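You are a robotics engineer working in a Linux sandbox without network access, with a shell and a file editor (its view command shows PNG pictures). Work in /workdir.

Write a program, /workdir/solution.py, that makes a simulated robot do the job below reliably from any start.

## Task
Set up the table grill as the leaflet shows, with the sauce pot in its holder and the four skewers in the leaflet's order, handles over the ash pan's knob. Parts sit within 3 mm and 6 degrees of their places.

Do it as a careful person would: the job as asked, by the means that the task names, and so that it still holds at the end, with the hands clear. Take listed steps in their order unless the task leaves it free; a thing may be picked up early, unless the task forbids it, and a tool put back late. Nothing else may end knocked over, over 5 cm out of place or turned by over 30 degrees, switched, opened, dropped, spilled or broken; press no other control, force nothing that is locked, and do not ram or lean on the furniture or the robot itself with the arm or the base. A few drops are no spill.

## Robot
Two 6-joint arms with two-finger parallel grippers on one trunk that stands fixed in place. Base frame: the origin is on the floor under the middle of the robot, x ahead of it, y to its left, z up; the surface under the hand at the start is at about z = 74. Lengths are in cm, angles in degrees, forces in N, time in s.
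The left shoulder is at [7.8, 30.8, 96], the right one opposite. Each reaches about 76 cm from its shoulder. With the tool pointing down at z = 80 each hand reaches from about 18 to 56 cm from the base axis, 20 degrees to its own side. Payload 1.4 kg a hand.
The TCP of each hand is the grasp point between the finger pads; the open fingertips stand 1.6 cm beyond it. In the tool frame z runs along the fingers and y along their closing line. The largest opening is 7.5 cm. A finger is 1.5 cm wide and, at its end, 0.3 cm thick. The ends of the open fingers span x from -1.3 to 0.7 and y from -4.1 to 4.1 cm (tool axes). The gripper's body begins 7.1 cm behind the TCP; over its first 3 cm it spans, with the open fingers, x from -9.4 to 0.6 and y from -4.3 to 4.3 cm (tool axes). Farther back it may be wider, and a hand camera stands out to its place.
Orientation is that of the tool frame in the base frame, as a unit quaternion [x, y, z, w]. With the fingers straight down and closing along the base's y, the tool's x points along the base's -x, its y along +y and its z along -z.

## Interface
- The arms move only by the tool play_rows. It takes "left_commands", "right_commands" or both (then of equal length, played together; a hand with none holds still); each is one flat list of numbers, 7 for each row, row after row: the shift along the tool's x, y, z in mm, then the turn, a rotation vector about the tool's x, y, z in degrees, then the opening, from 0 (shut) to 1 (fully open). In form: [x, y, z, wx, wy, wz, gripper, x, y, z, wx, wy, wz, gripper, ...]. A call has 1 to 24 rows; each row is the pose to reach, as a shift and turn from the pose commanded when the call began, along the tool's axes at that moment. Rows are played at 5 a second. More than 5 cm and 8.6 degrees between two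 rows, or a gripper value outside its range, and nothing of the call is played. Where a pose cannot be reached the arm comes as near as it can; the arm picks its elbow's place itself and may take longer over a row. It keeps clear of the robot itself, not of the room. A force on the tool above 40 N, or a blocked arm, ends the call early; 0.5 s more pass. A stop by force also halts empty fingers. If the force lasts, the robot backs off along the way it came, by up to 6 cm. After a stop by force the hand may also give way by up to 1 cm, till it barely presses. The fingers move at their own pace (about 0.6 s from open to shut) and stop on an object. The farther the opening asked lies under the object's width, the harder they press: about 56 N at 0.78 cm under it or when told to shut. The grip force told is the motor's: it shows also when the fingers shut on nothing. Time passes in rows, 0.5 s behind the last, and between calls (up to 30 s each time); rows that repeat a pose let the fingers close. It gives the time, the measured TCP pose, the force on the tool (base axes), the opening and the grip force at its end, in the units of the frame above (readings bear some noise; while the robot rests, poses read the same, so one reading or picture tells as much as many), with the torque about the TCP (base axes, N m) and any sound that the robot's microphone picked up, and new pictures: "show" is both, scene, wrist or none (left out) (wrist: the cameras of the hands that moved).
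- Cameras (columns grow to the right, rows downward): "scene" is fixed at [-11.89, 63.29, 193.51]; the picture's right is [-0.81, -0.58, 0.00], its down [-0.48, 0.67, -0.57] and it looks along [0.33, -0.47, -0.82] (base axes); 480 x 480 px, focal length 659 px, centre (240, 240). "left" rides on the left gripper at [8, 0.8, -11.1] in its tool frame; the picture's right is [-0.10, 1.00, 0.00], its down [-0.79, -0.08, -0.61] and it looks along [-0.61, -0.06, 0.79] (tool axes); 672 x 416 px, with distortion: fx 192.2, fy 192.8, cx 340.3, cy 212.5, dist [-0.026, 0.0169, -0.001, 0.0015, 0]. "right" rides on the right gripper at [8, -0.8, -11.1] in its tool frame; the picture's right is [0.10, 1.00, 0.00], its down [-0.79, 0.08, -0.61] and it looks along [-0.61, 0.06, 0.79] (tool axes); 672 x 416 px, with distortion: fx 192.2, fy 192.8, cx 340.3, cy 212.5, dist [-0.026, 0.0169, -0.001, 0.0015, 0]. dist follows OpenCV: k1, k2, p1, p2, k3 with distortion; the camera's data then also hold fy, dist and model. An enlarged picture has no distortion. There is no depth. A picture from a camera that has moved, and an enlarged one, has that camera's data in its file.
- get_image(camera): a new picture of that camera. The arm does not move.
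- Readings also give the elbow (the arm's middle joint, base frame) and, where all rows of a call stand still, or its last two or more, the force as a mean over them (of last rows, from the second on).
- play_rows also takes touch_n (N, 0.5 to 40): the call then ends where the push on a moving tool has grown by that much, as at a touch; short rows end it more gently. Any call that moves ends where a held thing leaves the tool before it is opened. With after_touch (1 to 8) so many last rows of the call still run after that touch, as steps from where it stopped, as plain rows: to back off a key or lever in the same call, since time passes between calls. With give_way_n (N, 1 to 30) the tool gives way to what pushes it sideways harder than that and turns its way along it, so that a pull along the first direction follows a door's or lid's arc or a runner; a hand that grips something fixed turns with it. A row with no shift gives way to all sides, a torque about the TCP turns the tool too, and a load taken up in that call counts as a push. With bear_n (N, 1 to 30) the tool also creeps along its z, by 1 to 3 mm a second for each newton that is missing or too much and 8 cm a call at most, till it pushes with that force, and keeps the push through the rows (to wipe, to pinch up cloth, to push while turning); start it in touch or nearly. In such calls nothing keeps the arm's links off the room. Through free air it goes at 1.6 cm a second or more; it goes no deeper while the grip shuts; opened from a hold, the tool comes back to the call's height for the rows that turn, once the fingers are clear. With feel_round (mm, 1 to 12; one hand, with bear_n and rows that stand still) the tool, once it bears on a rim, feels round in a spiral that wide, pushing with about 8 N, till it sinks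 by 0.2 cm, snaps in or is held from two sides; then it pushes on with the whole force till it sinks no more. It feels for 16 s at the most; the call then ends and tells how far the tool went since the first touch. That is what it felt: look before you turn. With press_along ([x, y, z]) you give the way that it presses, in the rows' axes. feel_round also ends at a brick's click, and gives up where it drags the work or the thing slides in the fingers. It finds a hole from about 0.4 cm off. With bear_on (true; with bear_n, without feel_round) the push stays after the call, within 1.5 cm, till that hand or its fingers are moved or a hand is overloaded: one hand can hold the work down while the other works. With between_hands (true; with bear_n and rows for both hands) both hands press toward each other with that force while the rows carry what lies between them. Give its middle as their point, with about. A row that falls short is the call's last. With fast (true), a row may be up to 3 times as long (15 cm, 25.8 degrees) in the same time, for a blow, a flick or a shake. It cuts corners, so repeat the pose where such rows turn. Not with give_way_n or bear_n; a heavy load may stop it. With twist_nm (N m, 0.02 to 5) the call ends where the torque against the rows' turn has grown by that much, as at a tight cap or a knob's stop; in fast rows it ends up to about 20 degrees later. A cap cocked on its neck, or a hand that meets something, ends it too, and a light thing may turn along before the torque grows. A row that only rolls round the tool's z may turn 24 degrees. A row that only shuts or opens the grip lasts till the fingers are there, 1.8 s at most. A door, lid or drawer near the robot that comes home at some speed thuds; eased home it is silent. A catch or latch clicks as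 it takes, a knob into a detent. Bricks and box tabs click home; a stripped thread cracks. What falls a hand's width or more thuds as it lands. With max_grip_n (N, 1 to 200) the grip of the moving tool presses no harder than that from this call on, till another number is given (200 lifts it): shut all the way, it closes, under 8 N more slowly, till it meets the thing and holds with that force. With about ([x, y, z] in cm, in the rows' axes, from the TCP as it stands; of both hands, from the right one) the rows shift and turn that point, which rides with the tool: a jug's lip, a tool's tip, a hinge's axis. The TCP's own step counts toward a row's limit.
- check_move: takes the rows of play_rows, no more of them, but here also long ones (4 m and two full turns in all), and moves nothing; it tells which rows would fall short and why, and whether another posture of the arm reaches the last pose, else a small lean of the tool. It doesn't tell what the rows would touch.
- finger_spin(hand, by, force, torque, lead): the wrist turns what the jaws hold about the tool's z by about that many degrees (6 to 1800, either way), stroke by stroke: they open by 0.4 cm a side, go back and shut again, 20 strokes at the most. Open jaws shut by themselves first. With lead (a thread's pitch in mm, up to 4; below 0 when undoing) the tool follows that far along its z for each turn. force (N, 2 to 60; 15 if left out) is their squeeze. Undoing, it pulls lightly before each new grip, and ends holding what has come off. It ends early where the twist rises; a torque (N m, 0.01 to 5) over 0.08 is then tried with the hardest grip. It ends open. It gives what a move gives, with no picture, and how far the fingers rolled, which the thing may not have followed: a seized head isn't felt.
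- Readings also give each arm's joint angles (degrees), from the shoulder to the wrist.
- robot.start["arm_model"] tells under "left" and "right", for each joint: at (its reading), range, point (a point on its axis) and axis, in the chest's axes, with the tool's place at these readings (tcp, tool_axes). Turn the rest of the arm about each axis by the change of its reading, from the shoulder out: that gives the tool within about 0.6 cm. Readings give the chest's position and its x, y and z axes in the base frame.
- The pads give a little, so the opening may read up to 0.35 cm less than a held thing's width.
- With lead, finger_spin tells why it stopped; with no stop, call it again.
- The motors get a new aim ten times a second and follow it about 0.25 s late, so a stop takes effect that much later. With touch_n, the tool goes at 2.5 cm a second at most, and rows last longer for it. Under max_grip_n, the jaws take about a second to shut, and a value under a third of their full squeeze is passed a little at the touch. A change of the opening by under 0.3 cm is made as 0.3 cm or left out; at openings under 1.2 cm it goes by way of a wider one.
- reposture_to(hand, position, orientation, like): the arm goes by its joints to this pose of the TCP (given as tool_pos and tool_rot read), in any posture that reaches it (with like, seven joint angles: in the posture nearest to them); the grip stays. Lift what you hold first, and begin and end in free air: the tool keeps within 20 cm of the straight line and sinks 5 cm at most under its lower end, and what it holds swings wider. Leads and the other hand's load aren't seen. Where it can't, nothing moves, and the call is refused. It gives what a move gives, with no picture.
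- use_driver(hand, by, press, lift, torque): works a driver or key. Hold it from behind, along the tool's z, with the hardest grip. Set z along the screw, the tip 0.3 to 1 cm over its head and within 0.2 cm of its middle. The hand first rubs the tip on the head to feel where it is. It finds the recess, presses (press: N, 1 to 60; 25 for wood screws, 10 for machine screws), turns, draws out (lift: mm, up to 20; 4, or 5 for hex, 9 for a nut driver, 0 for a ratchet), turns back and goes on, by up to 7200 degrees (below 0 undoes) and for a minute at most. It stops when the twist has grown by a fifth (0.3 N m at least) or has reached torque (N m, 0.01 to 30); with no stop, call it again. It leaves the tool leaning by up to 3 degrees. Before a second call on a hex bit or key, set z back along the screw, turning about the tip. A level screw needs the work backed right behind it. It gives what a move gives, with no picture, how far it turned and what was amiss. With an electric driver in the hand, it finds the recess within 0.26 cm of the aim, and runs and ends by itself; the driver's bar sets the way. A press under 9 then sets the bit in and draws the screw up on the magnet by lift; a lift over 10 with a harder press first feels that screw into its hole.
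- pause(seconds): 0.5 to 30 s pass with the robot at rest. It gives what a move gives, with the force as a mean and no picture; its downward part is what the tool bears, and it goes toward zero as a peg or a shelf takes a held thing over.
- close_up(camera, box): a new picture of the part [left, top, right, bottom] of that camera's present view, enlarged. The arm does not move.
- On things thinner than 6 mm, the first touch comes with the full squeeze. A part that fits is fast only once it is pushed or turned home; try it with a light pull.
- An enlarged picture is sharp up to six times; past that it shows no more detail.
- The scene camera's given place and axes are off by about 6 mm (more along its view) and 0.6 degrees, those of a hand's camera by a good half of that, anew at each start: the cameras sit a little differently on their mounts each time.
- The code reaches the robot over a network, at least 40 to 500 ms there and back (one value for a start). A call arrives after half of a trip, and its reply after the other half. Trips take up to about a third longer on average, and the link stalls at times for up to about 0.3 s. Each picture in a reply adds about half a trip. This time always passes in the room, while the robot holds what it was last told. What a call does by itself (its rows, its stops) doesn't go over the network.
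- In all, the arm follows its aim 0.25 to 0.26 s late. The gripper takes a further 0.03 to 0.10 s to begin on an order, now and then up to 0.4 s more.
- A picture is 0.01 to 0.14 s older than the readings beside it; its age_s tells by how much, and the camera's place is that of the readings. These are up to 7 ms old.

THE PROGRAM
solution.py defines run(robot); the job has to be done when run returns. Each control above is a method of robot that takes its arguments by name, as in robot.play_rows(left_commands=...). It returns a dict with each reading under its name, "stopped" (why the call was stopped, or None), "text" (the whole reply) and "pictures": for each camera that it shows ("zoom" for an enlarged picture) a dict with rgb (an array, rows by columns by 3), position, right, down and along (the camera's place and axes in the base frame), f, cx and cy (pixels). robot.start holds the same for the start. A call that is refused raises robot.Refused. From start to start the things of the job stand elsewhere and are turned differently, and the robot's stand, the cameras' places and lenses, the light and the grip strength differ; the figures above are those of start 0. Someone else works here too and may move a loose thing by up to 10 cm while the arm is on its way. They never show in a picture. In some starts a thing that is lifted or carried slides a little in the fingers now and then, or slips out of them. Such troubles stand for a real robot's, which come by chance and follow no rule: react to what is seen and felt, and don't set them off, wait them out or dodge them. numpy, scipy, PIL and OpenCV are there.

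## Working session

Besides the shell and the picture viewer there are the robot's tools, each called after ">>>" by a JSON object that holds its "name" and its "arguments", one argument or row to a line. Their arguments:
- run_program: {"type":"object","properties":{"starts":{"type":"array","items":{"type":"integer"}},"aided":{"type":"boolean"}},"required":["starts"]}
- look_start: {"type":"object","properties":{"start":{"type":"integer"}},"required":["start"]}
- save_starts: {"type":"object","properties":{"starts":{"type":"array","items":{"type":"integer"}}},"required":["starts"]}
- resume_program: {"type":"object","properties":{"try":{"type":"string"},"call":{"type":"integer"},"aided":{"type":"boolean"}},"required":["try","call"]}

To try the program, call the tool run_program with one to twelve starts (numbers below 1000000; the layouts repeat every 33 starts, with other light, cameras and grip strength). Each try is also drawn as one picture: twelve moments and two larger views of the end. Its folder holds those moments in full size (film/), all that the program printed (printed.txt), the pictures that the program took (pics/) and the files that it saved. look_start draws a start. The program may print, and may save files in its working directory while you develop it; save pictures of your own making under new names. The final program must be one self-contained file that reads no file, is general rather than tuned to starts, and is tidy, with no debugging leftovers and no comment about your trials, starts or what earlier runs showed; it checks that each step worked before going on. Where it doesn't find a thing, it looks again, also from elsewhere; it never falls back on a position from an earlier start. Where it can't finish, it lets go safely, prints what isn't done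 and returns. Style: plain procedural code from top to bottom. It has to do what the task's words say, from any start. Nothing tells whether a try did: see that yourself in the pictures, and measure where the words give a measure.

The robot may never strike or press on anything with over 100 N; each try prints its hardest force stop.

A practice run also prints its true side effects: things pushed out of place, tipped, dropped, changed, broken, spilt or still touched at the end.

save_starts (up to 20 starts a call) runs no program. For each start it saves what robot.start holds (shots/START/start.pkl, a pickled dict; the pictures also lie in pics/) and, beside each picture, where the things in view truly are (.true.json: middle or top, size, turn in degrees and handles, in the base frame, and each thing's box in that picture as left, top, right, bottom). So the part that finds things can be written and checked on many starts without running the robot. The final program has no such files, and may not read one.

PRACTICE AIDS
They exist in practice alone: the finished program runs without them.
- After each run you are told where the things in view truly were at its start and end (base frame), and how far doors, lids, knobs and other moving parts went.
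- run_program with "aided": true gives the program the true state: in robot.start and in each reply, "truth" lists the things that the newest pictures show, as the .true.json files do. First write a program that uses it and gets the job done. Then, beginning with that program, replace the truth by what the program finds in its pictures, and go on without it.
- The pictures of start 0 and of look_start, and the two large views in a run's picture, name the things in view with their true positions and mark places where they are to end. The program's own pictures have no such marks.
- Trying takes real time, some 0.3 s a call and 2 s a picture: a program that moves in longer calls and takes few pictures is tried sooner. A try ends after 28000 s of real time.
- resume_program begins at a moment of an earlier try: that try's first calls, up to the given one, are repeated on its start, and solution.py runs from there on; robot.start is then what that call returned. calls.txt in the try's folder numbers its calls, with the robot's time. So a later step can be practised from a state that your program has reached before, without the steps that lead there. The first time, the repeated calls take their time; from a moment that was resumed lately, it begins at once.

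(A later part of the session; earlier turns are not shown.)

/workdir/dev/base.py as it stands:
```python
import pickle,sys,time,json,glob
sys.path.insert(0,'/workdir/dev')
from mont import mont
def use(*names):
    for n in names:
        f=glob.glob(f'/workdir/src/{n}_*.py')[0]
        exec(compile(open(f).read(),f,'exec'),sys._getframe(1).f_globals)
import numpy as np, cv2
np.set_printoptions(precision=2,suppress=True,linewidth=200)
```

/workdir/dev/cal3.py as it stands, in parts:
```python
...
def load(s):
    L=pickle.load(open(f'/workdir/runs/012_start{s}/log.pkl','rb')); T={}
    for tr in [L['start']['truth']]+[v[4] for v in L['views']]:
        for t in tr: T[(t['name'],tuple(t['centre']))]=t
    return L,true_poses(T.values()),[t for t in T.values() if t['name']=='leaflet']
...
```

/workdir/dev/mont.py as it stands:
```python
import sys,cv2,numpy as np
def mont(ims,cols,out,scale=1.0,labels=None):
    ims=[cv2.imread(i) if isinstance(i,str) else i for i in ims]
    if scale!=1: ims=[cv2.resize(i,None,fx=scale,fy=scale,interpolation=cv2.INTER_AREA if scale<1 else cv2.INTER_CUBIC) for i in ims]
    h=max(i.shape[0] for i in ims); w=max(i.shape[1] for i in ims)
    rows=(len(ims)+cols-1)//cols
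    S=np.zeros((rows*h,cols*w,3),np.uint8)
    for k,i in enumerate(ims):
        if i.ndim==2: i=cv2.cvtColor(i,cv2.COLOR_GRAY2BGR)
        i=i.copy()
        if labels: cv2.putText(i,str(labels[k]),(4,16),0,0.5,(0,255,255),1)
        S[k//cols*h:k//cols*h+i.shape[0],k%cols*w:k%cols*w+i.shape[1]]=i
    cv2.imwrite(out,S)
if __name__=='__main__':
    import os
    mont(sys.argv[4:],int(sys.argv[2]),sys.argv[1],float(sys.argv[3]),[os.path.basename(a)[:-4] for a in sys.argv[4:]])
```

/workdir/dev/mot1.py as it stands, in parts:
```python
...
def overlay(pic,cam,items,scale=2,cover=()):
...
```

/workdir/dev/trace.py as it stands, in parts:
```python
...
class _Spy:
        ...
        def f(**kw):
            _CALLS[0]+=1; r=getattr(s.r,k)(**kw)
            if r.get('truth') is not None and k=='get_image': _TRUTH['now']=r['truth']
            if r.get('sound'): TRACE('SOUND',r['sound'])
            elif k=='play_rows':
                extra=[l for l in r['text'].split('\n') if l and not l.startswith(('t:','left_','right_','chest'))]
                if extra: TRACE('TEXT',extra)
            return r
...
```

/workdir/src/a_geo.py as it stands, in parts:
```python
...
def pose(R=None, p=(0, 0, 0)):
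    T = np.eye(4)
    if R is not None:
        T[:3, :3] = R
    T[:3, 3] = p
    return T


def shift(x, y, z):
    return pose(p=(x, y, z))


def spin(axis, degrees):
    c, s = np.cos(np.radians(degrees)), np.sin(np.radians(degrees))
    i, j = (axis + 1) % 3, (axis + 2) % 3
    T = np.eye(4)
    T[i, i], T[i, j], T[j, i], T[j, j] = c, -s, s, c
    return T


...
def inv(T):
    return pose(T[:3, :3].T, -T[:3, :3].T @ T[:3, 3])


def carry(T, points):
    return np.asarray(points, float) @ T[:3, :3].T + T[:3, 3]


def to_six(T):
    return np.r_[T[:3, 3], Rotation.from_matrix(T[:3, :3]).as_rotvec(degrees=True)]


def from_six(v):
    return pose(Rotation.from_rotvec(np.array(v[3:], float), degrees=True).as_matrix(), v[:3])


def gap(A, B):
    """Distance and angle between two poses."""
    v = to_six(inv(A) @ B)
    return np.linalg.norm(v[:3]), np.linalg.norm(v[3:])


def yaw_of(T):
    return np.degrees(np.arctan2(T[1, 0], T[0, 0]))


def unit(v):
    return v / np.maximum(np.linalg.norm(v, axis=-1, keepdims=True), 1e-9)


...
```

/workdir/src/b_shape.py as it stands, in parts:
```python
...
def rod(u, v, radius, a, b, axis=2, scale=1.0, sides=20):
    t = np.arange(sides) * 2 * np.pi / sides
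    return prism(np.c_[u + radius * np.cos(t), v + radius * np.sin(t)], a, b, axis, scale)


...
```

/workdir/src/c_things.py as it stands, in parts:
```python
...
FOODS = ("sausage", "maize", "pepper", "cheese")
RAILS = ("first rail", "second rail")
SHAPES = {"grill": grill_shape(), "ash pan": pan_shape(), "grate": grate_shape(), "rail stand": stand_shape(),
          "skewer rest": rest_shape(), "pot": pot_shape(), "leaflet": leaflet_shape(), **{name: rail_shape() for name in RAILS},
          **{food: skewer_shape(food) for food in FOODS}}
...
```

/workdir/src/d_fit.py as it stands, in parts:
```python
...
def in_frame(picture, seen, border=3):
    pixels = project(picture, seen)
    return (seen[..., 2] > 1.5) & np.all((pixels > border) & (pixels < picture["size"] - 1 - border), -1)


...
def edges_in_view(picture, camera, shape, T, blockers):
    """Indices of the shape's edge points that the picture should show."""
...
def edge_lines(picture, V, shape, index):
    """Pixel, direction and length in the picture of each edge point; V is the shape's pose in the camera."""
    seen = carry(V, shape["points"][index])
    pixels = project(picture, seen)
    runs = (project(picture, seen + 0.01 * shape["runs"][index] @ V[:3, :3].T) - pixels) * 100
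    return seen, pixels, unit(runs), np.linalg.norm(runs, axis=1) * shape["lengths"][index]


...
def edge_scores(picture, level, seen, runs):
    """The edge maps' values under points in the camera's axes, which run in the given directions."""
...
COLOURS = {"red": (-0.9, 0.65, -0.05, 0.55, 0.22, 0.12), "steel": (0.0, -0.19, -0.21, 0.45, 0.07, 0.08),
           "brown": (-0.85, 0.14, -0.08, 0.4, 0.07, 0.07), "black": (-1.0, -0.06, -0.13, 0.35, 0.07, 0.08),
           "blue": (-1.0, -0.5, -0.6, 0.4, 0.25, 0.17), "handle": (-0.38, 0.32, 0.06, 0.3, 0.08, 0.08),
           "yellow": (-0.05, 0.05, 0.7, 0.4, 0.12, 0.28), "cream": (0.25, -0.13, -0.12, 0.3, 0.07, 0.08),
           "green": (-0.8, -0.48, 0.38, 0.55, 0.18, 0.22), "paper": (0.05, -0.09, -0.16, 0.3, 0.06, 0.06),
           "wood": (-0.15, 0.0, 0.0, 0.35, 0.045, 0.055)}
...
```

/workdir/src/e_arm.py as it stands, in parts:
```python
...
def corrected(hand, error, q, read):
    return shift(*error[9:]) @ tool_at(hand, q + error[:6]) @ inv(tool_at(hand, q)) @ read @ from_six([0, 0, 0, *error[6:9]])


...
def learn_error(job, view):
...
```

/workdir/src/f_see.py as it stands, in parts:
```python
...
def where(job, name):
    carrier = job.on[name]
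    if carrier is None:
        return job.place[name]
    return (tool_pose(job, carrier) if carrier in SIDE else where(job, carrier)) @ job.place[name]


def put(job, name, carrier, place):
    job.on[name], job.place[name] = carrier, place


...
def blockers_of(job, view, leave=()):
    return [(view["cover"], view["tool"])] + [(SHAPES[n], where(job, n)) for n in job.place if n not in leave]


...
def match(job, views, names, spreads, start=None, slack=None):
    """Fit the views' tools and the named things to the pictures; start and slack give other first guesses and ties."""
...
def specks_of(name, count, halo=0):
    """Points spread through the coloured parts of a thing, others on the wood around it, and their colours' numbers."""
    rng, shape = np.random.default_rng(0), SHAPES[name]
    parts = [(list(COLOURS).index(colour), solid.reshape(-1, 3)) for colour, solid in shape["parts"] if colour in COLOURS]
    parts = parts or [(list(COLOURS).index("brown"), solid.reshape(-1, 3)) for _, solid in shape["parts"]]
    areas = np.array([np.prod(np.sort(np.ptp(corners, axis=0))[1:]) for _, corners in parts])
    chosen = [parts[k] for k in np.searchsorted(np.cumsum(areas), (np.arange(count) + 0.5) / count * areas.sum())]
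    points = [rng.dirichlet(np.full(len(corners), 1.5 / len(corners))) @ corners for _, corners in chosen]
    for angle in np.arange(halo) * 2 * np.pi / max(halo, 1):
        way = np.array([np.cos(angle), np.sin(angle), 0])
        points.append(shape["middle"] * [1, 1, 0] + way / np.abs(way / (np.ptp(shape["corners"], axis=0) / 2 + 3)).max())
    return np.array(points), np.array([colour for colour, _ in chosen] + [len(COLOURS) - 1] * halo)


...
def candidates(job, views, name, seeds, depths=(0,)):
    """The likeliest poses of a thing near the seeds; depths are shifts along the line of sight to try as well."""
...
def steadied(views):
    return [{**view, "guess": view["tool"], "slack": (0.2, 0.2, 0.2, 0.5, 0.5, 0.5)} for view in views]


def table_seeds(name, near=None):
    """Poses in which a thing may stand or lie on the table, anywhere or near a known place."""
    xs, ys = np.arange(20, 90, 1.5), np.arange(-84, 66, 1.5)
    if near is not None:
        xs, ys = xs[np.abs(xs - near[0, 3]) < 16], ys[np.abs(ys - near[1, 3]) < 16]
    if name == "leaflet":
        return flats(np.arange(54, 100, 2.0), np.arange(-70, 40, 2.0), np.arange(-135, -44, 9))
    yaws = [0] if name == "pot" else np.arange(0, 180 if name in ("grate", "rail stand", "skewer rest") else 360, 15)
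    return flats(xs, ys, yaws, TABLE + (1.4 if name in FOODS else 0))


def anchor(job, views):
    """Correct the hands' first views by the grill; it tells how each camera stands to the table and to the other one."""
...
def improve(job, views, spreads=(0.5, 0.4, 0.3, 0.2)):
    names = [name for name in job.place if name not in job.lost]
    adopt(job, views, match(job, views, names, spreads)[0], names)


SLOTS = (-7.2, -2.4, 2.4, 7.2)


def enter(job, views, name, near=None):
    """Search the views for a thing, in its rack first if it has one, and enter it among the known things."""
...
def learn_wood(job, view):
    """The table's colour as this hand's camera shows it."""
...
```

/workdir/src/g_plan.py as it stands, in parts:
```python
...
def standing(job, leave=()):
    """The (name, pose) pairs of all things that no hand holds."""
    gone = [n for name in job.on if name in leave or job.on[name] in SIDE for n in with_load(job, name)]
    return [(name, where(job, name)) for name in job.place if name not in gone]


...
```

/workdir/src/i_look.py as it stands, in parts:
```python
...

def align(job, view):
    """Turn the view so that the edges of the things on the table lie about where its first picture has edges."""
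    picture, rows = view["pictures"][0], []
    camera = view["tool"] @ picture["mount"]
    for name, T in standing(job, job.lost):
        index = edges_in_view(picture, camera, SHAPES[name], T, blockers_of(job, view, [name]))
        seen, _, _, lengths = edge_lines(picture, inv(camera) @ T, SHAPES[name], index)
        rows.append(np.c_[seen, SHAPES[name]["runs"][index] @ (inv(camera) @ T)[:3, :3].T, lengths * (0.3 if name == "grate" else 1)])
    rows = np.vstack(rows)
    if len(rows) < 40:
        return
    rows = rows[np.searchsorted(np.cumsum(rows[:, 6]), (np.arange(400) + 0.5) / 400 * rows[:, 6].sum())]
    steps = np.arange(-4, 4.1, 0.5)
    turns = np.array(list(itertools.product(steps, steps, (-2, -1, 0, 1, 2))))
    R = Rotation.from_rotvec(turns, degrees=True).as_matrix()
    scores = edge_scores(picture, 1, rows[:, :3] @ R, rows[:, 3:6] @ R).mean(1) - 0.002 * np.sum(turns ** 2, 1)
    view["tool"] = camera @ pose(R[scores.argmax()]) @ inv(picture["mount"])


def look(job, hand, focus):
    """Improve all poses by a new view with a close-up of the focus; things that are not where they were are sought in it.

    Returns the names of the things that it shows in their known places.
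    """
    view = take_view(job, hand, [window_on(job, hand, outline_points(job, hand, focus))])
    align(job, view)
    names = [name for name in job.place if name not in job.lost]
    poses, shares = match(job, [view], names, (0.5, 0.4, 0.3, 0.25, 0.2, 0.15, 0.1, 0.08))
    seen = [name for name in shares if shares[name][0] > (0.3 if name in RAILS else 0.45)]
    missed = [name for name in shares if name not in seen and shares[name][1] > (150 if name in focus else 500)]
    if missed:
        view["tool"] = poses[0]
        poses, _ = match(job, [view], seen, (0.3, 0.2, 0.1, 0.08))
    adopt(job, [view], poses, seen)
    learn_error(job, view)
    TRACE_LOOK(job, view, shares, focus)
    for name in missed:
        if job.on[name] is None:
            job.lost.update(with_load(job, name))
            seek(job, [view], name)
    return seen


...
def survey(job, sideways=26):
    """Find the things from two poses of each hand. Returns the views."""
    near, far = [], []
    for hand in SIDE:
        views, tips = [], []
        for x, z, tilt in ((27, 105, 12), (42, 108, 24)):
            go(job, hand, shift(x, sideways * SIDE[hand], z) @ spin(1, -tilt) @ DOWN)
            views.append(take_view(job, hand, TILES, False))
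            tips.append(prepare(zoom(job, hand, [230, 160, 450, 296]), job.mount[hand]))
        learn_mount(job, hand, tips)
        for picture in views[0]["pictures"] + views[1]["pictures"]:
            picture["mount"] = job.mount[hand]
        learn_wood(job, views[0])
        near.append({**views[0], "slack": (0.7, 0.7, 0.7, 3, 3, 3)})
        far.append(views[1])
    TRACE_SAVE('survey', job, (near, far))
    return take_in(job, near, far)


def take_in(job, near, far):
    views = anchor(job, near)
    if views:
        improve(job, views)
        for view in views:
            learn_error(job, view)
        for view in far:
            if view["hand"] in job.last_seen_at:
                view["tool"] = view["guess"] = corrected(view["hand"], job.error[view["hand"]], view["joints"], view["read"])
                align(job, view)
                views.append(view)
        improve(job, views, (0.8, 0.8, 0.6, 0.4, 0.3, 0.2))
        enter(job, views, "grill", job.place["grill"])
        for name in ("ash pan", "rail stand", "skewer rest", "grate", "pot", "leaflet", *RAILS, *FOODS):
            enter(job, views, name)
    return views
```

```bash
cd /workdir/dev; cat > lib.py <<'E'
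from base import *
import glob as _g
for _f in sorted(_g.glob('/workdir/src/*.py')): exec(compile(open(_f).read(),_f,'exec'))
from mot1 import true_poses,overlay,start_truth
VERB=[]
def TRACE(*a): VERB.append(' '.join(('%.2f'%x if isinstance(x,(float,np.floating)) else str(x)) for x in a))
def TRACE_LOOK(*a): pass
def TRACE_SAVE(*a): pass
def TRACE_STATE(*a): pass
def revive(v):
    for p in v['pictures']:
        if p['rgb'].ndim<3: p['rgb']=cv2.imdecode(p['rgb'],1)
        t=p['rgb'].astype(np.float32);p['tones']=[cv2.GaussianBlur(t,(0,0),s) for s in (0.8,1.6,3.2)]
    return v
def rd(run,s): return glob.glob(f'/workdir/runs/{int(run):03d}_*{s}')[0] if not os.path.exists(f'/workdir/runs/{int(run):03d}_start{s}') else f'/workdir/runs/{int(run):03d}_start{s}'
import os
def load_look(run,s,n):
    st,v,tr=pickle.load(open(rd(run,s)+f'/look{n}.pkl','rb'));return SimpleNamespace(**st),revive(v),tr
def load_views(run,s,tag='survey'):
    st,vs,tr=pickle.load(open(rd(run,s)+f'/{tag}.pkl','rb'));return SimpleNamespace(**st),[[revive(v) for v in x] for x in vs]
def draw(job,v,scale=1):
    return [np.ascontiguousarray(overlay(p,v['tool']@p['mount'],[(SHAPES[n],where(job,n)) for n in job.place],scale,[(v['cover'],v['tool'])])) for p in v['pictures']]
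E
cat > det.py <<'E'
from lib import *
LAY=pickle.load(open('/workdir/dev/lays.pkl','rb'))
def test(a):
    run,s=a
    t0=time.time();VERB.clear();job,(near,far)=load_views(run,s);W=LAY[s%33][0]
    views=take_in(job,near,far)
    if not views: return f'{s} no grill'
    o=f'{s} views {len(views)} t {time.time()-t0:.0f} '
    X=W['grill']@inv(where(job,'grill')); o+='frame %.1f %.1f '%gap(W['grill'],where(job,'grill'))
    for n in SHAPES:
        if n not in job.place: o+=f' NO {n};'
        elif n in W:
            c=[gap(X@where(job,n),W[m]@spin(2,a)) for m in (RAILS if n in RAILS else [n]) for a in ((0,180) if n in ('grate','rail stand','skewer rest',*RAILS) else (0,))]
            d,a=min(c,key=lambda g:g[0]+g[1]/5)
            if d>(0.8 if n!='leaflet' else 2) or (a>3 and n!='pot'): o+=f' {n} {d:.1f} {a:.0f};'
    open(f'/workdir/view/det{s}.txt','w').write('\n'.join(VERB)+'\n')
    mont([im[::-1,::-1] for v in views for im in draw(job,v)[::-1]],2,f'/workdir/view/det{s}.png')
    return o
if __name__=='__main__':
    from multiprocessing import Pool
    cv2.setNumThreads(1)
    A=[(f.split('/')[-2][:3],int(f.split('/')[-2].split('start')[1])) for r in sys.argv[1].split(',') for f in sorted(glob.glob(f'/workdir/runs/{int(r):03d}_start*/survey.pkl'))]
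    if sys.argv[2:]: A=[a for a in A if str(a[1]) in sys.argv[2:]]
    with Pool(2) as p:
        for o in p.imap(test,A): print(o,flush=True)
E
OMP_NUM_THREADS=1 python3 det.py 13; cat ../runs/013_start0/trace.txt; grep -h mount ../runs/013*/trace.txt
```

```text
0 views 4 t 22 frame 0.3 0.1  NO skewer rest; NO leaflet; first rail 0.5 4; NO sausage; maize 2.2 7; NO pepper; NO cheese;
13 views 4 t 18 frame 0.4 0.2  NO leaflet; second rail 0.3 4; sausage 0.3 4; maize 0.6 6; pepper 0.4 5;
14 views 4 t 23 frame 0.7 1.9  ash pan 1.5 3; NO grate; rail stand 2.1 2; NO skewer rest; NO leaflet; first rail 1.9 2; second rail 2.2 2; sausage 29.2 74; NO maize; pepper 2.0 4; NO cheese;
23 views 4 t 23 frame 0.4 0.2  NO skewer rest; leaflet 2.7 1; first rail 0.3 3; second rail 0.5 4; NO sausage; maize 7.0 180; pepper 2.0 4; NO cheese;
28 views 4 t 23 frame 0.3 0.2  grate 1.8 0; NO skewer rest; NO leaflet; NO sausage; NO maize; pepper 2.5 6; NO cheese;
4 views 4 t 23 frame 0.6 0.3  NO skewer rest; NO leaflet; first rail 0.3 4; sausage 28.3 101; maize 1.6 12; pepper 2.1 3; NO cheese;
[1 0 3] TEXT ["right joints allow a turn about the tool's z of: [120.0, -120.0]"]
[2 5 4] TEXT ["right joints allow a turn about the tool's z of: [120.0, -120.0]"]
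[3 7 6] TEXT ["left joints allow a turn about the tool's z of: [140.0, -110.0]"]
[4 12 8] TEXT ["left joints allow a turn about the tool's z of: [140.0, -110.0]"]
[8 16 11] TEXT ["left joints allow a turn about the tool's z of: [130.0, -110.0]"]
[9 21 13] TEXT ["left joints allow a turn about the tool's z of: [130.0, -110.0]"]
[12 25 15] mount left [ 0.11 -0.27 -0.14  0.15 -0.04 -0.02] {'tips': (np.float64(0.5139193685468441), np.float64(4835.707181801512))}
[13 25 17] TEXT ["left joints allow a turn about the tool's z of: [120.0, -120.0]"]
[14 30 18] TEXT ["left joints allow a turn about the tool's z of: [120.0, -120.0]"]
[15 32 21] TEXT ["right joints allow a turn about the tool's z of: [110.0, -140.0]"]
[16 38 22] TEXT ["right joints allow a turn about the tool's z of: [110.0, -140.0]"]
[17 40 24] TEXT ["right joints allow a turn about the tool's z of: [110.0, -140.0]"]
[21 44 28] TEXT ["right joints allow a turn about the tool's z of: [110.0, -130.0]"]
[22 48 30] TEXT ["right joints allow a turn about the tool's z of: [110.0, -130.0]"]
[25 52 32] mount right [ 0.27 -0.29 -0.1  -0.05  0.03  0.04] {'tips': (np.float64(0.45790726962409906), np.float64(4935.766380292761))}
[25 52 34]   locate grill share 0.85 colour 0.80 length 2312 [ 43.77 -10.62  74.  ] -91
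[25 52 34]   locate grill share 0.66 colour 0.79 length 2356 [ 43.74 -10.59  74.  ] 89
[25 52 34]   locate grill share 0.32 colour 0.70 length 2318 [ 45.12 -16.51  74.  ] 98
[25 52 35]   locate grill share 0.66 colour 0.79 length 2357 [ 43.81 -10.65  74.  ] 89
[25 52 38]   locate grill share 0.78 colour 0.74 length 2273 [46.92 -9.45 74.  ] -90
[25 52 38]   locate grill share 0.61 colour 0.73 length 2328 [45.21 -9.5  74.  ] -88
[25 52 38]   locate grill share 0.51 colour 0.76 length 1583 [50.47 -8.34 74.  ] 91
[25 52 38]   locate grill share 0.65 colour 0.72 length 1585 [47.35 -9.46 74.  ] 92
[25 52 42]   locate grill share 0.81 colour 0.75 length 4585 [ 44.93 -10.48  74.  ] -90
[25 52 42]   locate grill share 0.69 colour 0.75 length 3860 [ 45.02 -10.51  74.  ] 90
[25 52 42]   locate grill share 0.29 colour 0.68 length 3664 [ 45.88 -10.76  74.  ] 101
[25 52 48]   locate ash pan share 0.74 colour 0.67 length 4404 [33.04 21.73 74.  ] -165
[25 52 48]   locate ash pan share 0.55 colour 0.67 length 4093 [36.35  9.19 74.  ] 16
[25 52 48]   locate ash pan share 0.34 colour 0.71 length 4033 [29.94 15.83 74.  ] -75
[25 52 53]   locate rail stand share 0.76 colour 0.64 length 2023 [35.29 33.98 74.  ] 2
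[25 52 53]   locate rail stand share 0.79 colour 0.67 length 2028 [35.42 34.04 74.  ] -178
[25 52 54]   locate rail stand share 0.63 colour 0.55 length 1900 [39.33 34.23 73.99] 2
[25 52 59]   locate skewer rest share 0.33 colour 0.09 length 2626 [35.89 36.49 74.  ] 2
[25 52 59]   locate skewer rest share 0.23 colour 0.08 length 3330 [37.1  36.31 74.  ] 178
[25 52 59]   locate skewer rest share 0.28 colour 0.08 length 2961 [39.37 36.26 74.  ] 179
[25 52 65]   locate grate share 0.80 colour 0.68 length 629 [65.16 10.95 74.  ] 102
[25 52 65]   locate grate share 0.50 colour 0.51 length 765 [64.85 12.09 74.  ] 102
[25 52 65]   locate grate share 0.77 colour 0.69 length 466 [65.44  9.08 74.  ] 102
[25 52 68]   locate pot share 0.85 colour 0.73 length 671 [27.98 -3.65 74.  ] -8
[25 52 68]   locate pot share 0.85 colour 0.74 length 675 [27.94 -3.67 74.  ] 13
[25 52 68]   locate pot share 0.85 colour 0.74 length 671 [27.98 -3.65 74.  ] 3
[25 52 71]   locate leaflet share 0.00 colour 0.76 length 0 [ 69.6  -39.33  74.  ] -90
[25 52 71]   locate leaflet share 0.00 colour 0.69 length 0 [ 69.33 -34.8   74.  ] -89
[25 52 71]   locate leaflet share 0.00 colour 0.69 length 0 [ 69.33 -33.2   74.  ] -90
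[25 52 72]   locate first rail share 0.78 colour 0.50 length 1465 [35.18 35.99 74.46] -177
[25 52 72]   locate first rail share 0.80 colour 0.50 length 1615 [35.37 31.37 74.48] -178
[25 52 73]   locate second rail share 0.84 colour 0.50 length 1343 [35.14 35.89 74.48] -177
[25 52 80]   locate sausage share 0.40 colour 0.74 length 674 [ 39.03 -13.45  75.39] 176
[25 52 80]   locate sausage share 0.32 colour 0.73 length 628 [ 38.97 -15.04  75.44] 176
[25 52 80]   locate sausage share 0.46 colour 0.78 length 663 [39.34 -6.35 75.39] -1
[25 52 86]   locate maize share 0.54 colour 0.53 length 1140 [ 44.27 -36.43  75.56] -79
[25 52 86]   locate maize share 0.54 colour 0.01 length 873 [ 44.79 -36.54  75.47] 100
[25 52 86]   locate maize share 0.56 colour 0.00 length 888 [ 44.3  -36.68  75.44] 100
[25 52 91]   locate pepper share 0.45 colour 0.56 length 1570 [ 47.15 -51.69  75.35] -78
[25 52 91]   locate pepper share 0.42 colour 0.51 length 1650 [ 45.72 -51.86  75.42] -78
[25 52 91]   locate pepper share 0.38 colour 0.00 length 1473 [ 45.81 -52.04  75.39] 99
[25 52 97]   locate cheese share 0.20 colour 0.00 length 423 [60.61 51.05 75.38] -93
[25 52 97]   locate cheese share 0.00 colour 0.00 length 0 [77.  20.9 75.4] -176
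[25 52 97]   locate cheese share 0.22 colour 0.00 length 1470 [36.68 10.42 75.51] -75
[25 52 97] grill None [ 45.33 -10.19  73.98] -89.11
[25 52 97] ash pan None [33.17 21.69 73.88] -164.53
[25 52 97] rail stand None [35.31 33.56 74.11] -177.40
[25 52 97] grate None [65.18 11.05 74.  ] 102.92
[25 52 97] pot None [27.96 -3.58 74.05] 13.33
[25 52 97] first rail rail stand [35.37 31.82 74.41] -177.45
[25 52 97] second rail rail stand [35.1  35.85 74.41] -177.43
[25 52 97] maize None [ 44.37 -36.57  75.39] -78.85
[12 25 15] mount left [ 0.11 -0.27 -0.14  0.15 -0.04 -0.02] {'tips': (np.float64(0.5139193685468441), np.float64(4835.707181801512))}
[25 52 32] mount right [ 0.27 -0.29 -0.1  -0.05  0.03  0.04] {'tips': (np.float64(0.45790726962409906), np.float64(4935.766380292761))}
[10 19 12] mount left [-0.16  0.23 -0.06 -0.02 -0.01  0.05] {'tips': (np.float64(0.31077251064189493), np.float64(4737.089568347663))}
[23 48 29] mount right [ 0.24 -0.14 -0.28 -0.04 -0.04 -0.01] {'tips': (np.float64(0.4774346860400391), np.float64(4954.794138950443))}
[12 25 15] mount left [ 0.08  0.16 -0.04  0.04 -0.03  0.02] {'tips': (np.float64(0.5176925817830164), np.float64(4791.282637403578))}
[25 53 32] mount right [ 0.21  0.15 -0.   -0.09 -0.07  0.  ] {'tips': (np.float64(0.4957136556366724), np.float64(4834.615689435246))}
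[12 25 16] mount left [ 0.15 -0.01 -0.16  0.13 -0.03 -0.01] {'tips': (np.float64(0.47861736219329826), np.float64(4858.817736048635))}
[25 55 34] mount right [ 0.14  0.26 -0.16 -0.2  -0.03  0.1 ] {'tips': (np.float64(0.48953489241010734), np.float64(4842.913104559544))}
[12 26 15] mount left [ 0.16 -0.17  0.14  0.23 -0.01 -0.1 ] {'tips': (np.float64(0.4799916569065637), np.float64(4766.068353837252))}
[25 55 33] mount right [ 0.05  0.35 -0.19 -0.02 -0.04 -0.06] {'tips': (np.float64(0.4884652515833369), np.float64(4814.68258897304))}
[12 23 14] mount left [-0.25  0.44  0.47  0.05  0.02  0.01] {'tips': (np.float64(0.269412415648698), np.float64(4569.734155338378))}
[25 50 32] mount right [ 0.03  0.15  0.19 -0.1  -0.02  0.01] {'tips': (np.float64(0.4794974878338965), np.float64(4747.736668172769))}
```

View /workdir/view/det0.png

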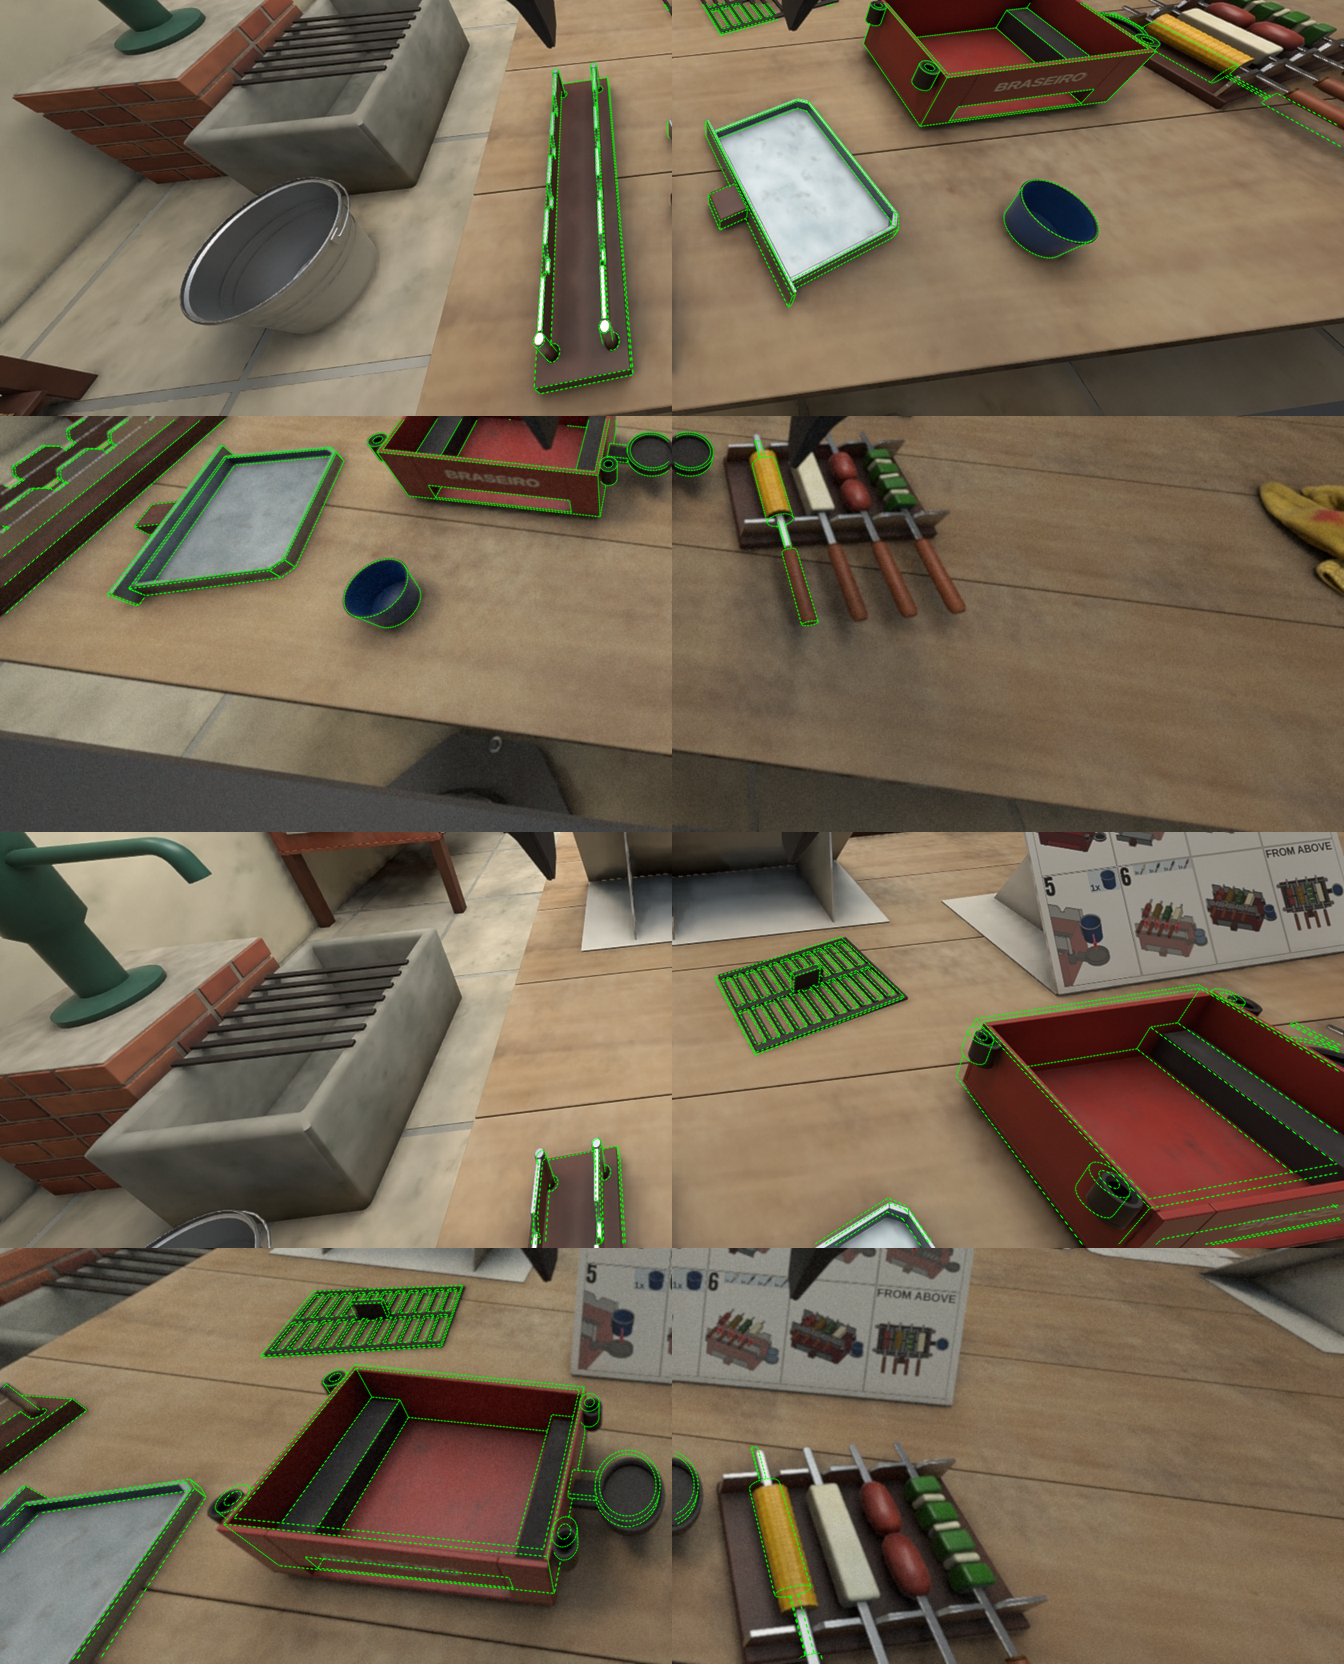

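```bash
cd /workdir/dev; cat > t.py <<'E'
from lib import *
LAY=pickle.load(open('/workdir/dev/lays.pkl','rb'))
for s in (0,4,13,14,23,28):
    job,(near,far)=load_views(13,s);W=LAY[s][0]
    for n,T in W.items():
        if n not in FOODS and n not in RAILS and n!='leaflet': put(job,n,None,T)
    for v,u in zip(near,far):
        for w in (v,u):
            pred=corrected(w['hand'],job.error[w['hand']],w['joints'],w['read']);best=None
            for k in range(14):
                r=np.random.default_rng(k).normal(size=6)*[.5,.5,.5,2,2,2]*(k>0)*(1 if w is v else .5)
                w['tool']=pred@from_six(r);w['slack']=(2,2,2,6,6,6)
                ps,sh=match(job,[w],list(job.place),(1.2,1,.8,.6,.5,.4,.3,.2),slack={n:(.05,.05,.03,.05,.05,.4) for n in job.place})
                sc=sum(a*b for a,b in sh.values())/sum(b for a,b in sh.values())
                if best is None or sc>best[0]: best=sc,ps[0],k
                if sc>0.66: break
            w['tool']=best[1];print(s,w['hand'],'%.2f'%best[0],best[2],'vs read',to_six(inv(w['read'])@w['tool']),'vs pred',to_six(inv(pred)@w['tool']))
            learn_error(job,w)
v=far[1];p=v['pictures'][0];sh=SHAPES['leaflet'];print(len(sh['points']),len(edges_in_view(p,v['tool']@p['mount'],sh,W['leaflet'],[])),len(edges_in_view(p,v['tool']@p['mount'],sh,W['leaflet'],[(v['cover'],v['tool'])])))
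E
OMP_NUM_THREADS=1 python3 t.py
```

```text
0 left 0.70 7 vs read [ 0.08 -0.35 -0.99 -2.21 -3.41 -0.28] vs pred [ 0.08 -0.35 -0.99 -2.21 -3.41 -0.28]
0 left 0.83 0 vs read [-0.12 -0.2  -0.91 -1.88 -3.32  0.11] vs pred [0.08 0.26 0.44 0.33 0.11 0.45]
0 right 0.50 13 vs read [ 0.47 -1.96  0.56  0.11  4.05 -1.01] vs pred [ 0.47 -1.96  0.56  0.11  4.05 -1.01]
0 right 0.74 0 vs read [ 0.47 -0.27  0.67  1.97  5.26 -0.7 ] vs pred [-0.21  2.19 -0.05  1.55  1.09  0.5 ]
4 left 0.58 4 vs read [ 0.83 -2.27 -2.31 -0.88 -3.59 -0.23] vs pred [ 0.83 -2.27 -2.31 -0.88 -3.59 -0.23]
4 left 0.81 1 vs read [ 0.29 -0.83 -0.66  1.46 -4.05  0.71] vs pred [ 0.19  2.16  2.47  2.03 -0.29  1.12]
4 right 0.56 7 vs read [-0.8  -0.06 -0.86 -0.5  -0.72 -0.63] vs pred [-0.8  -0.06 -0.86 -0.5  -0.72 -0.63]
4 right 0.70 0 vs read [-0.01  0.15 -0.69 -0.2  -2.3  -0.19] vs pred [ 0.95  0.29  0.24  0.14 -1.57  0.42]
13 left 0.73 1 vs read [ 0.65 -0.2  -0.24 -1.55  2.56  0.32] vs pred [ 0.65 -0.2  -0.24 -1.55  2.56  0.32]
13 left 0.82 0 vs read [ 0.42 -0.    0.23 -0.93  3.13  0.56] vs pred [-0.2   0.32  0.57  0.48  0.57  0.28]
13 right 0.74 8 vs read [ 0.15  0.34 -0.46 -0.78 -4.42 -0.02] vs pred [ 0.15  0.34 -0.46 -0.78 -4.42 -0.02]
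13 right 0.78 0 vs read [-0.09  0.13 -0.82 -0.5  -4.23  0.01] vs pred [-0.1  -0.32 -0.1   0.28  0.23 -0.01]
14 left 0.66 3 vs read [ 0.52  0.67  0.48 -0.39 -2.03  0.41] vs pred [ 0.52  0.67  0.48 -0.39 -2.03  0.41]
14 left 0.78 0 vs read [ 0.23 -0.13 -0.66 -1.33 -0.71 -0.12] vs pred [-0.43 -0.92 -1.1  -0.9   1.28 -0.56]
14 right 0.75 11 vs read [ 0.28 -0.07 -0.28 -0.63 -0.57 -2.68] vs pred [ 0.28 -0.07 -0.28 -0.63 -0.57 -2.68]
14 right 0.79 0 vs read [ 0.19 -0.2  -0.35 -0.73 -0.42 -2.75] vs pred [ 0.   -0.18  0.06 -0.08  0.14 -0.08]
23 left 0.67 0 vs read [ 0.17  0.08 -0.65  0.4  -1.58 -0.05] vs pred [ 0.17  0.08 -0.65  0.4  -1.58 -0.05]
23 left 0.84 0 vs read [ 0.1  -0.05 -0.89 -0.02 -2.42  0.33] vs pred [ 0.1  -0.13 -0.01 -0.35 -0.83  0.39]
23 right 0.71 7 vs read [ 0.14  0.17 -0.47 -1.35 -1.69 -0.68] vs pred [ 0.14  0.17 -0.47 -1.35 -1.69 -0.68]
23 right 0.85 0 vs read [ 0.12  0.13 -0.56 -1.04 -1.88 -0.5 ] vs pred [ 0.11 -0.11  0.1   0.32 -0.16  0.14]
28 left 0.76 4 vs read [ 0.48 -0.34 -0.45  1.3  -2.21 -2.07] vs pred [ 0.48 -0.34 -0.45  1.3  -2.21 -2.07]
28 left 0.81 0 vs read [ 0.09 -0.23 -0.72  1.2  -1.68 -1.83] vs pred [-0.26  0.19 -0.01 -0.14  0.57  0.26]
28 right 0.71 10 vs read [ 0.   -0.02 -0.32  0.59 -2.52  2.21] vs pred [ 0.   -0.02 -0.32  0.59 -2.52  2.21]
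28 right 0.77 0 vs read [-0.05  0.17 -0.55  0.65 -2.41  2.09] vs pred [ 0.04  0.23 -0.1  -0.02  0.12 -0.13]
368 60 60
```

```bash
cd /workdir/src; python3 - <<'E'
p='/workdir/src/i_look.py';s=open(p).read()
a=s.index('def align(');b=s.index('def look(')
s=s[:a]+'''def align(job, view, pictures):
    """The view's tool, turned so that the edges of the things on the table lie about where the pictures have edges."""
    camera, steps = view["tool"] @ pictures[0]["mount"], np.arange(-4, 4.1, 0.5)
    turns = np.array(list(itertools.product(steps, steps, (-2, -1, 0, 1, 2))))
    R, scores, total = Rotation.from_rotvec(turns, degrees=True).as_matrix().astype(np.float32), 0, 1e-6
    for picture in pictures:
        rows = []
        for name, T in standing(job, job.lost):
            index = edges_in_view(picture, camera, SHAPES[name], T, blockers_of(job, view, [name]))
            seen, _, _, lengths = edge_lines(picture, inv(camera) @ T, SHAPES[name], index)
            rows += list(np.c_[seen, SHAPES[name]["runs"][index] @ (inv(camera) @ T)[:3, :3].T, lengths * (0.3 if name == "grate" else 1)])
        if len(rows) > 30:
            rows = np.array(rows, np.float32)
            length = rows[:, 6].sum()
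            rows = rows[np.searchsorted(np.cumsum(rows[:, 6]), (np.arange(300) + 0.5) / 300 * length)]
            scores += edge_scores(picture, 1 if picture["f"] < 300 else 2, rows[:, :3] @ R, rows[:, 3:6] @ R).mean(1) * length
            total += length
    return camera @ pose(R[np.argmax(scores / total - 0.002 * np.sum(turns ** 2, 1))]) @ inv(pictures[0]["mount"])


def register(job, view, pictures, tries=6):
    """Find the pose of the view's tool among the things on the table, as they are known."""
    names = [name for name, _ in standing(job, job.lost)]
    rigid, rng, best = {name: [0.01] * 6 for name in names}, np.random.default_rng(0), (-1, view["tool"])
    for k in range(tries):
        start = {**view, "tool": view["guess"] @ shift(*rng.normal(0, 0.6 * (k > 0), 3)), "pictures": pictures}
        start["tool"] = start["tool"] if k == 1 else align(job, start, pictures)
        poses, shares = match(job, [start], names, (0.7, 0.6, 0.5, 0.4, 0.3, 0.25), slack=rigid)
        mark = sum(share * length for share, length in shares.values()) / (sum(length for _, length in shares.values()) + 1)
        best = max(best, (mark, poses[0]), key=lambda pair: pair[0])
        if mark > 0.7:
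            break
    TRACE('  register', k, best[0], to_six(inv(view["guess"]) @ best[1]))
    view["tool"] = best[1]


'''+s[b:]
s=s.replace('''    align(job, view)
    names = [name for name in job.place if name not in job.lost]''','''    register(job, view, view["pictures"][:1], 4)
    names = [name for name in job.place if name not in job.lost]''')
s=s.replace('''        align(job, view)
        improve(job, [view], (0.8, 0.6, 0.5, 0.4, 0.3, 0.2))''','''        register(job, view, view["pictures"])
        improve(job, [view])''')
a=s.index('def take_in(')
s=s[:a]+'''def take_in(job, near, far):
    views = anchor(job, [{**view, "slack": (0.5, 0.5, 0.5, 3, 3, 3)} for view in far])
    if views:
        improve(job, views, (0.6, 0.5, 0.4, 0.3, 0.3, 0.2))
        for view in views:
            learn_error(job, view)
        for view in near:
            if view["hand"] in job.last_seen_at:
                view["tool"] = view["guess"] = corrected(view["hand"], job.error[view["hand"]], view["joints"], view["read"])
                view["slack"] = (0.3, 0.3, 0.3, 0.8, 0.8, 0.8)
                register(job, view, view["pictures"])
                views.append(view)
        improve(job, views)
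        for name in ("ash pan", "rail stand", "skewer rest", "grate", "pot", "leaflet", *RAILS, *FOODS):
            enter(job, views, name)
    return views
'''
s=s.replace('''near.append({**views[0], "slack": (0.7, 0.7, 0.7, 3, 3, 3)})''','near.append(views[0])')
open(p,'w').write(s)
p='/workdir/src/f_see.py';s=open(p).read()
s=s.replace('''    parts = [(list(COLOURS).index(colour), solid.reshape(-1, 3)) for colour, solid in shape["parts"] if colour in COLOURS]
''','''    handles = [("handle", rod(x, 3.3, 0.79, -14.5, -7.53, 1)) for x in SLOTS * 6] if name == "skewer rest" and halo else []
    parts = [(list(COLOURS).index(colour), solid.reshape(-1, 3)) for colour, solid in shape["parts"] + handles if colour in COLOURS]
''')
s=s.replace('''180 if name in ("grate", "rail stand", "skewer rest") else 360''','''180 if name in ("grate", "rail stand") else 360''')
s=s.replace('''SLOTS = (-7.2, -2.4, 2.4, 7.2)


''','')
open(p,'w').write(s)
p='/workdir/src/c_things.py';s=open(p).read()
s=s.replace('''RAILS = ("first''','''SLOTS = (-7.2, -2.4, 2.4, 7.2)
RAILS = ("first''')
open(p,'w').write(s)
E
cd ../dev; OMP_NUM_THREADS=1 python3 det.py 13; cat ../view/det0.txt
```

```text
0 views 4 t 15 frame 0.6 0.9  NO grate; NO leaflet; first rail 0.4 4; sausage 0.2 179; maize 0.2 4;
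13 views 4 t 21 frame 0.7 0.2  NO grate; NO skewer rest; NO leaflet; second rail 0.1 4; NO sausage; NO maize; pepper 3.0 8; NO cheese;
14 views 4 t 16 frame 0.5 0.4  NO grate; NO leaflet; sausage 0.4 5; maize 0.3 3;
23 views 4 t 18 frame 0.4 0.2  NO leaflet; first rail 0.3 3; second rail 0.5 4; sausage 0.3 4; maize 7.1 180;
28 views 4 t 18 frame 0.2 0.5  NO grate; NO leaflet; sausage 0.2 5; NO maize; cheese 0.2 4;
4 views 4 t 23 frame 0.5 0.1  NO grate; NO skewer rest; NO leaflet; first rail 0.2 4; second rail 0.3 4; NO sausage; maize 1.7 10; pepper 2.1 4; NO cheese;
  locate grill share 0.87 colour 0.75 length 3611 [ 43.46 -10.81  74.  ] -92
  locate grill share 0.68 colour 0.72 length 4230 [ 43.79 -10.78  74.  ] 89
  locate grill share 0.63 colour 0.74 length 4302 [ 44.66 -12.36  74.  ] 90
  locate grill share 0.68 colour 0.72 length 4202 [ 43.5  -10.77  74.  ] 88
  locate grill share 0.78 colour 0.68 length 5189 [46.67 -9.86 74.  ] -90
  locate grill share 0.72 colour 0.68 length 4400 [46.99 -9.89 74.  ] 89
  locate grill share 0.49 colour 0.64 length 4896 [47.73 -6.97 74.  ] -96
  locate grill share 0.72 colour 0.68 length 4407 [46.73 -9.88 74.  ] 90
  register 0 0.86 [-0.08  0.15 -0.2  -0.17 -0.14  0.05]
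  register 0 0.82 [-0.24  0.02 -0.3   0.03 -0.09 -0.02]
  locate ash pan share 0.74 colour 0.63 length 4405 [32.89 21.61 74.  ] -165
  locate ash pan share 0.55 colour 0.64 length 4094 [36.06  9.03 74.  ] 16
  locate ash pan share 0.34 colour 0.64 length 4014 [29.7  15.74 74.  ] -76
  locate rail stand share 0.79 colour 0.59 length 2028 [35.34 33.84 74.  ] -178
  locate rail stand share 0.76 colour 0.59 length 2028 [35.14 33.8  74.  ] 2
  locate rail stand share 0.66 colour 0.58 length 1960 [33.19 33.75 73.99] 2
  locate skewer rest share 0.56 colour 0.33 length 3281 [ 43.7  -43.31  74.  ] -80
  locate skewer rest share 0.28 colour 0.07 length 2639 [35.65 36.48 74.  ] -178
  locate skewer rest share 0.33 colour 0.30 length 3952 [ 39.97 -38.44  74.  ] 17
  locate grate share 0.46 colour 0.76 length 1876 [68.14 67.67 74.  ] 165
  locate grate share 0.44 colour 0.76 length 2064 [67.27 67.66 74.  ] -12
  locate grate share 0.43 colour 0.76 length 2198 [66.57 67.86 74.  ] 167
  locate pot share 0.85 colour 0.74 length 671 [27.34 -3.81 74.  ] 8
  locate pot share 0.85 colour 0.73 length 671 [27.31 -3.76 74.  ] -9
  locate pot share 0.85 colour 0.75 length 666 [27.37 -3.82 74.  ] 16
  locate leaflet share 0.00 colour 0.79 length 0 [ 75.73 -38.67  74.  ] -90
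  locate leaflet share 0.00 colour 0.74 length 0 [ 75.6  -34.53  74.  ] -90
  locate leaflet share 0.00 colour 0.73 length 0 [ 75.6  -32.93  74.  ] -89
  locate first rail share 0.77 colour 0.50 length 1464 [35.09 35.75 74.46] -178
  locate first rail share 0.80 colour 0.50 length 1618 [35.21 31.12 74.48] -178
  locate second rail share 0.84 colour 0.50 length 1339 [35.05 35.63 74.47] -178
  locate sausage share 0.65 colour 0.69 length 866 [ 44.19 -45.83  77.3 ] -79
  locate sausage share 0.66 colour 0.71 length 682 [ 44.48 -45.88  77.3 ] 100
  locate maize share 0.78 colour 0.71 length 1180 [ 42.65 -36.42  77.3 ] -80
  locate maize share 0.76 colour 0.00 length 982 [ 42.72 -36.45  77.3 ] 100
  locate pepper share 0.63 colour 0.61 length 1259 [ 45.08 -50.49  77.31] -79
  locate pepper share 0.59 colour 0.00 length 1083 [ 45.14 -50.51  77.31] 100
  locate cheese share 0.81 colour 0.61 length 1010 [ 43.46 -41.05  77.31] -80
  locate cheese share 0.85 colour 0.00 length 759 [ 43.63 -41.13  77.3 ] 100
```

```bash
cd /workdir/dev; cat > t.py <<'E'
from lib import *
LAY=pickle.load(open('/workdir/dev/lays.pkl','rb'))
job,(near,far)=load_views(13,0);W=LAY[0][0];print(W['leaflet'][:3,3],yaw_of(W['leaflet']))
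sh=SHAPES['leaflet']
for v in far:
  for p in v['pictures']:
    C=v['tool']@p['mount'];T=W['leaflet']
    eye=carry(inv(T),C[:3,3]);rays=unit(eye-sh['points']);a,b=np.sum(rays*sh['n1'],1),np.sum(rays*sh['n2'],1)
    shown=(a*b<0)|(sh['sharp']&(a>0)&(b>0));f=in_frame(p,carry(inv(C)@T,sh['points']))
    print(shown.sum(),(shown&f).sum(),len(edges_in_view(p,C,sh,T,[])),len(edges_in_view(p,C,sh,T,[(v['cover'],v['tool'])])))
job.wood={}
for v in near: learn_wood(job,v)
views=anchor(job,far)
c=candidates(job,views,'leaflet',table_seeds('leaflet'));print([x[0][:3,3] for x in c])
put(job,'leaflet',None,c[0][0])
for sp in ((.8,),(.8,)*4,(.8,)*5): 
    ps,s=match(job,steadied(views),['leaflet'],sp);print(ps['leaflet'][:3,3],s)
E
python3 t.py
```

```text
[ 70.68 -39.34  74.  ] -88.31701526352586
222 117 117 117
222 0 0 0
182 73 73 73
182 37 37 37
[array([ 68., -40.,  74.]), array([ 67.87, -41.07,  74.  ]), array([ 68.  , -36.53,  74.  ])]
[ 68.26 -40.09  74.  ] {'leaflet': (np.float64(0.8847462814421336), np.float64(1287.8656094899918))}
[ 68.28 -40.08  74.  ] {'leaflet': (np.float64(0.9067076561612621), np.float64(1289.7631670300798))}
[ 68.28 -40.07  74.  ] {'leaflet': (np.float64(0.9111473141634966), np.float64(1272.0472113435117))}
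```

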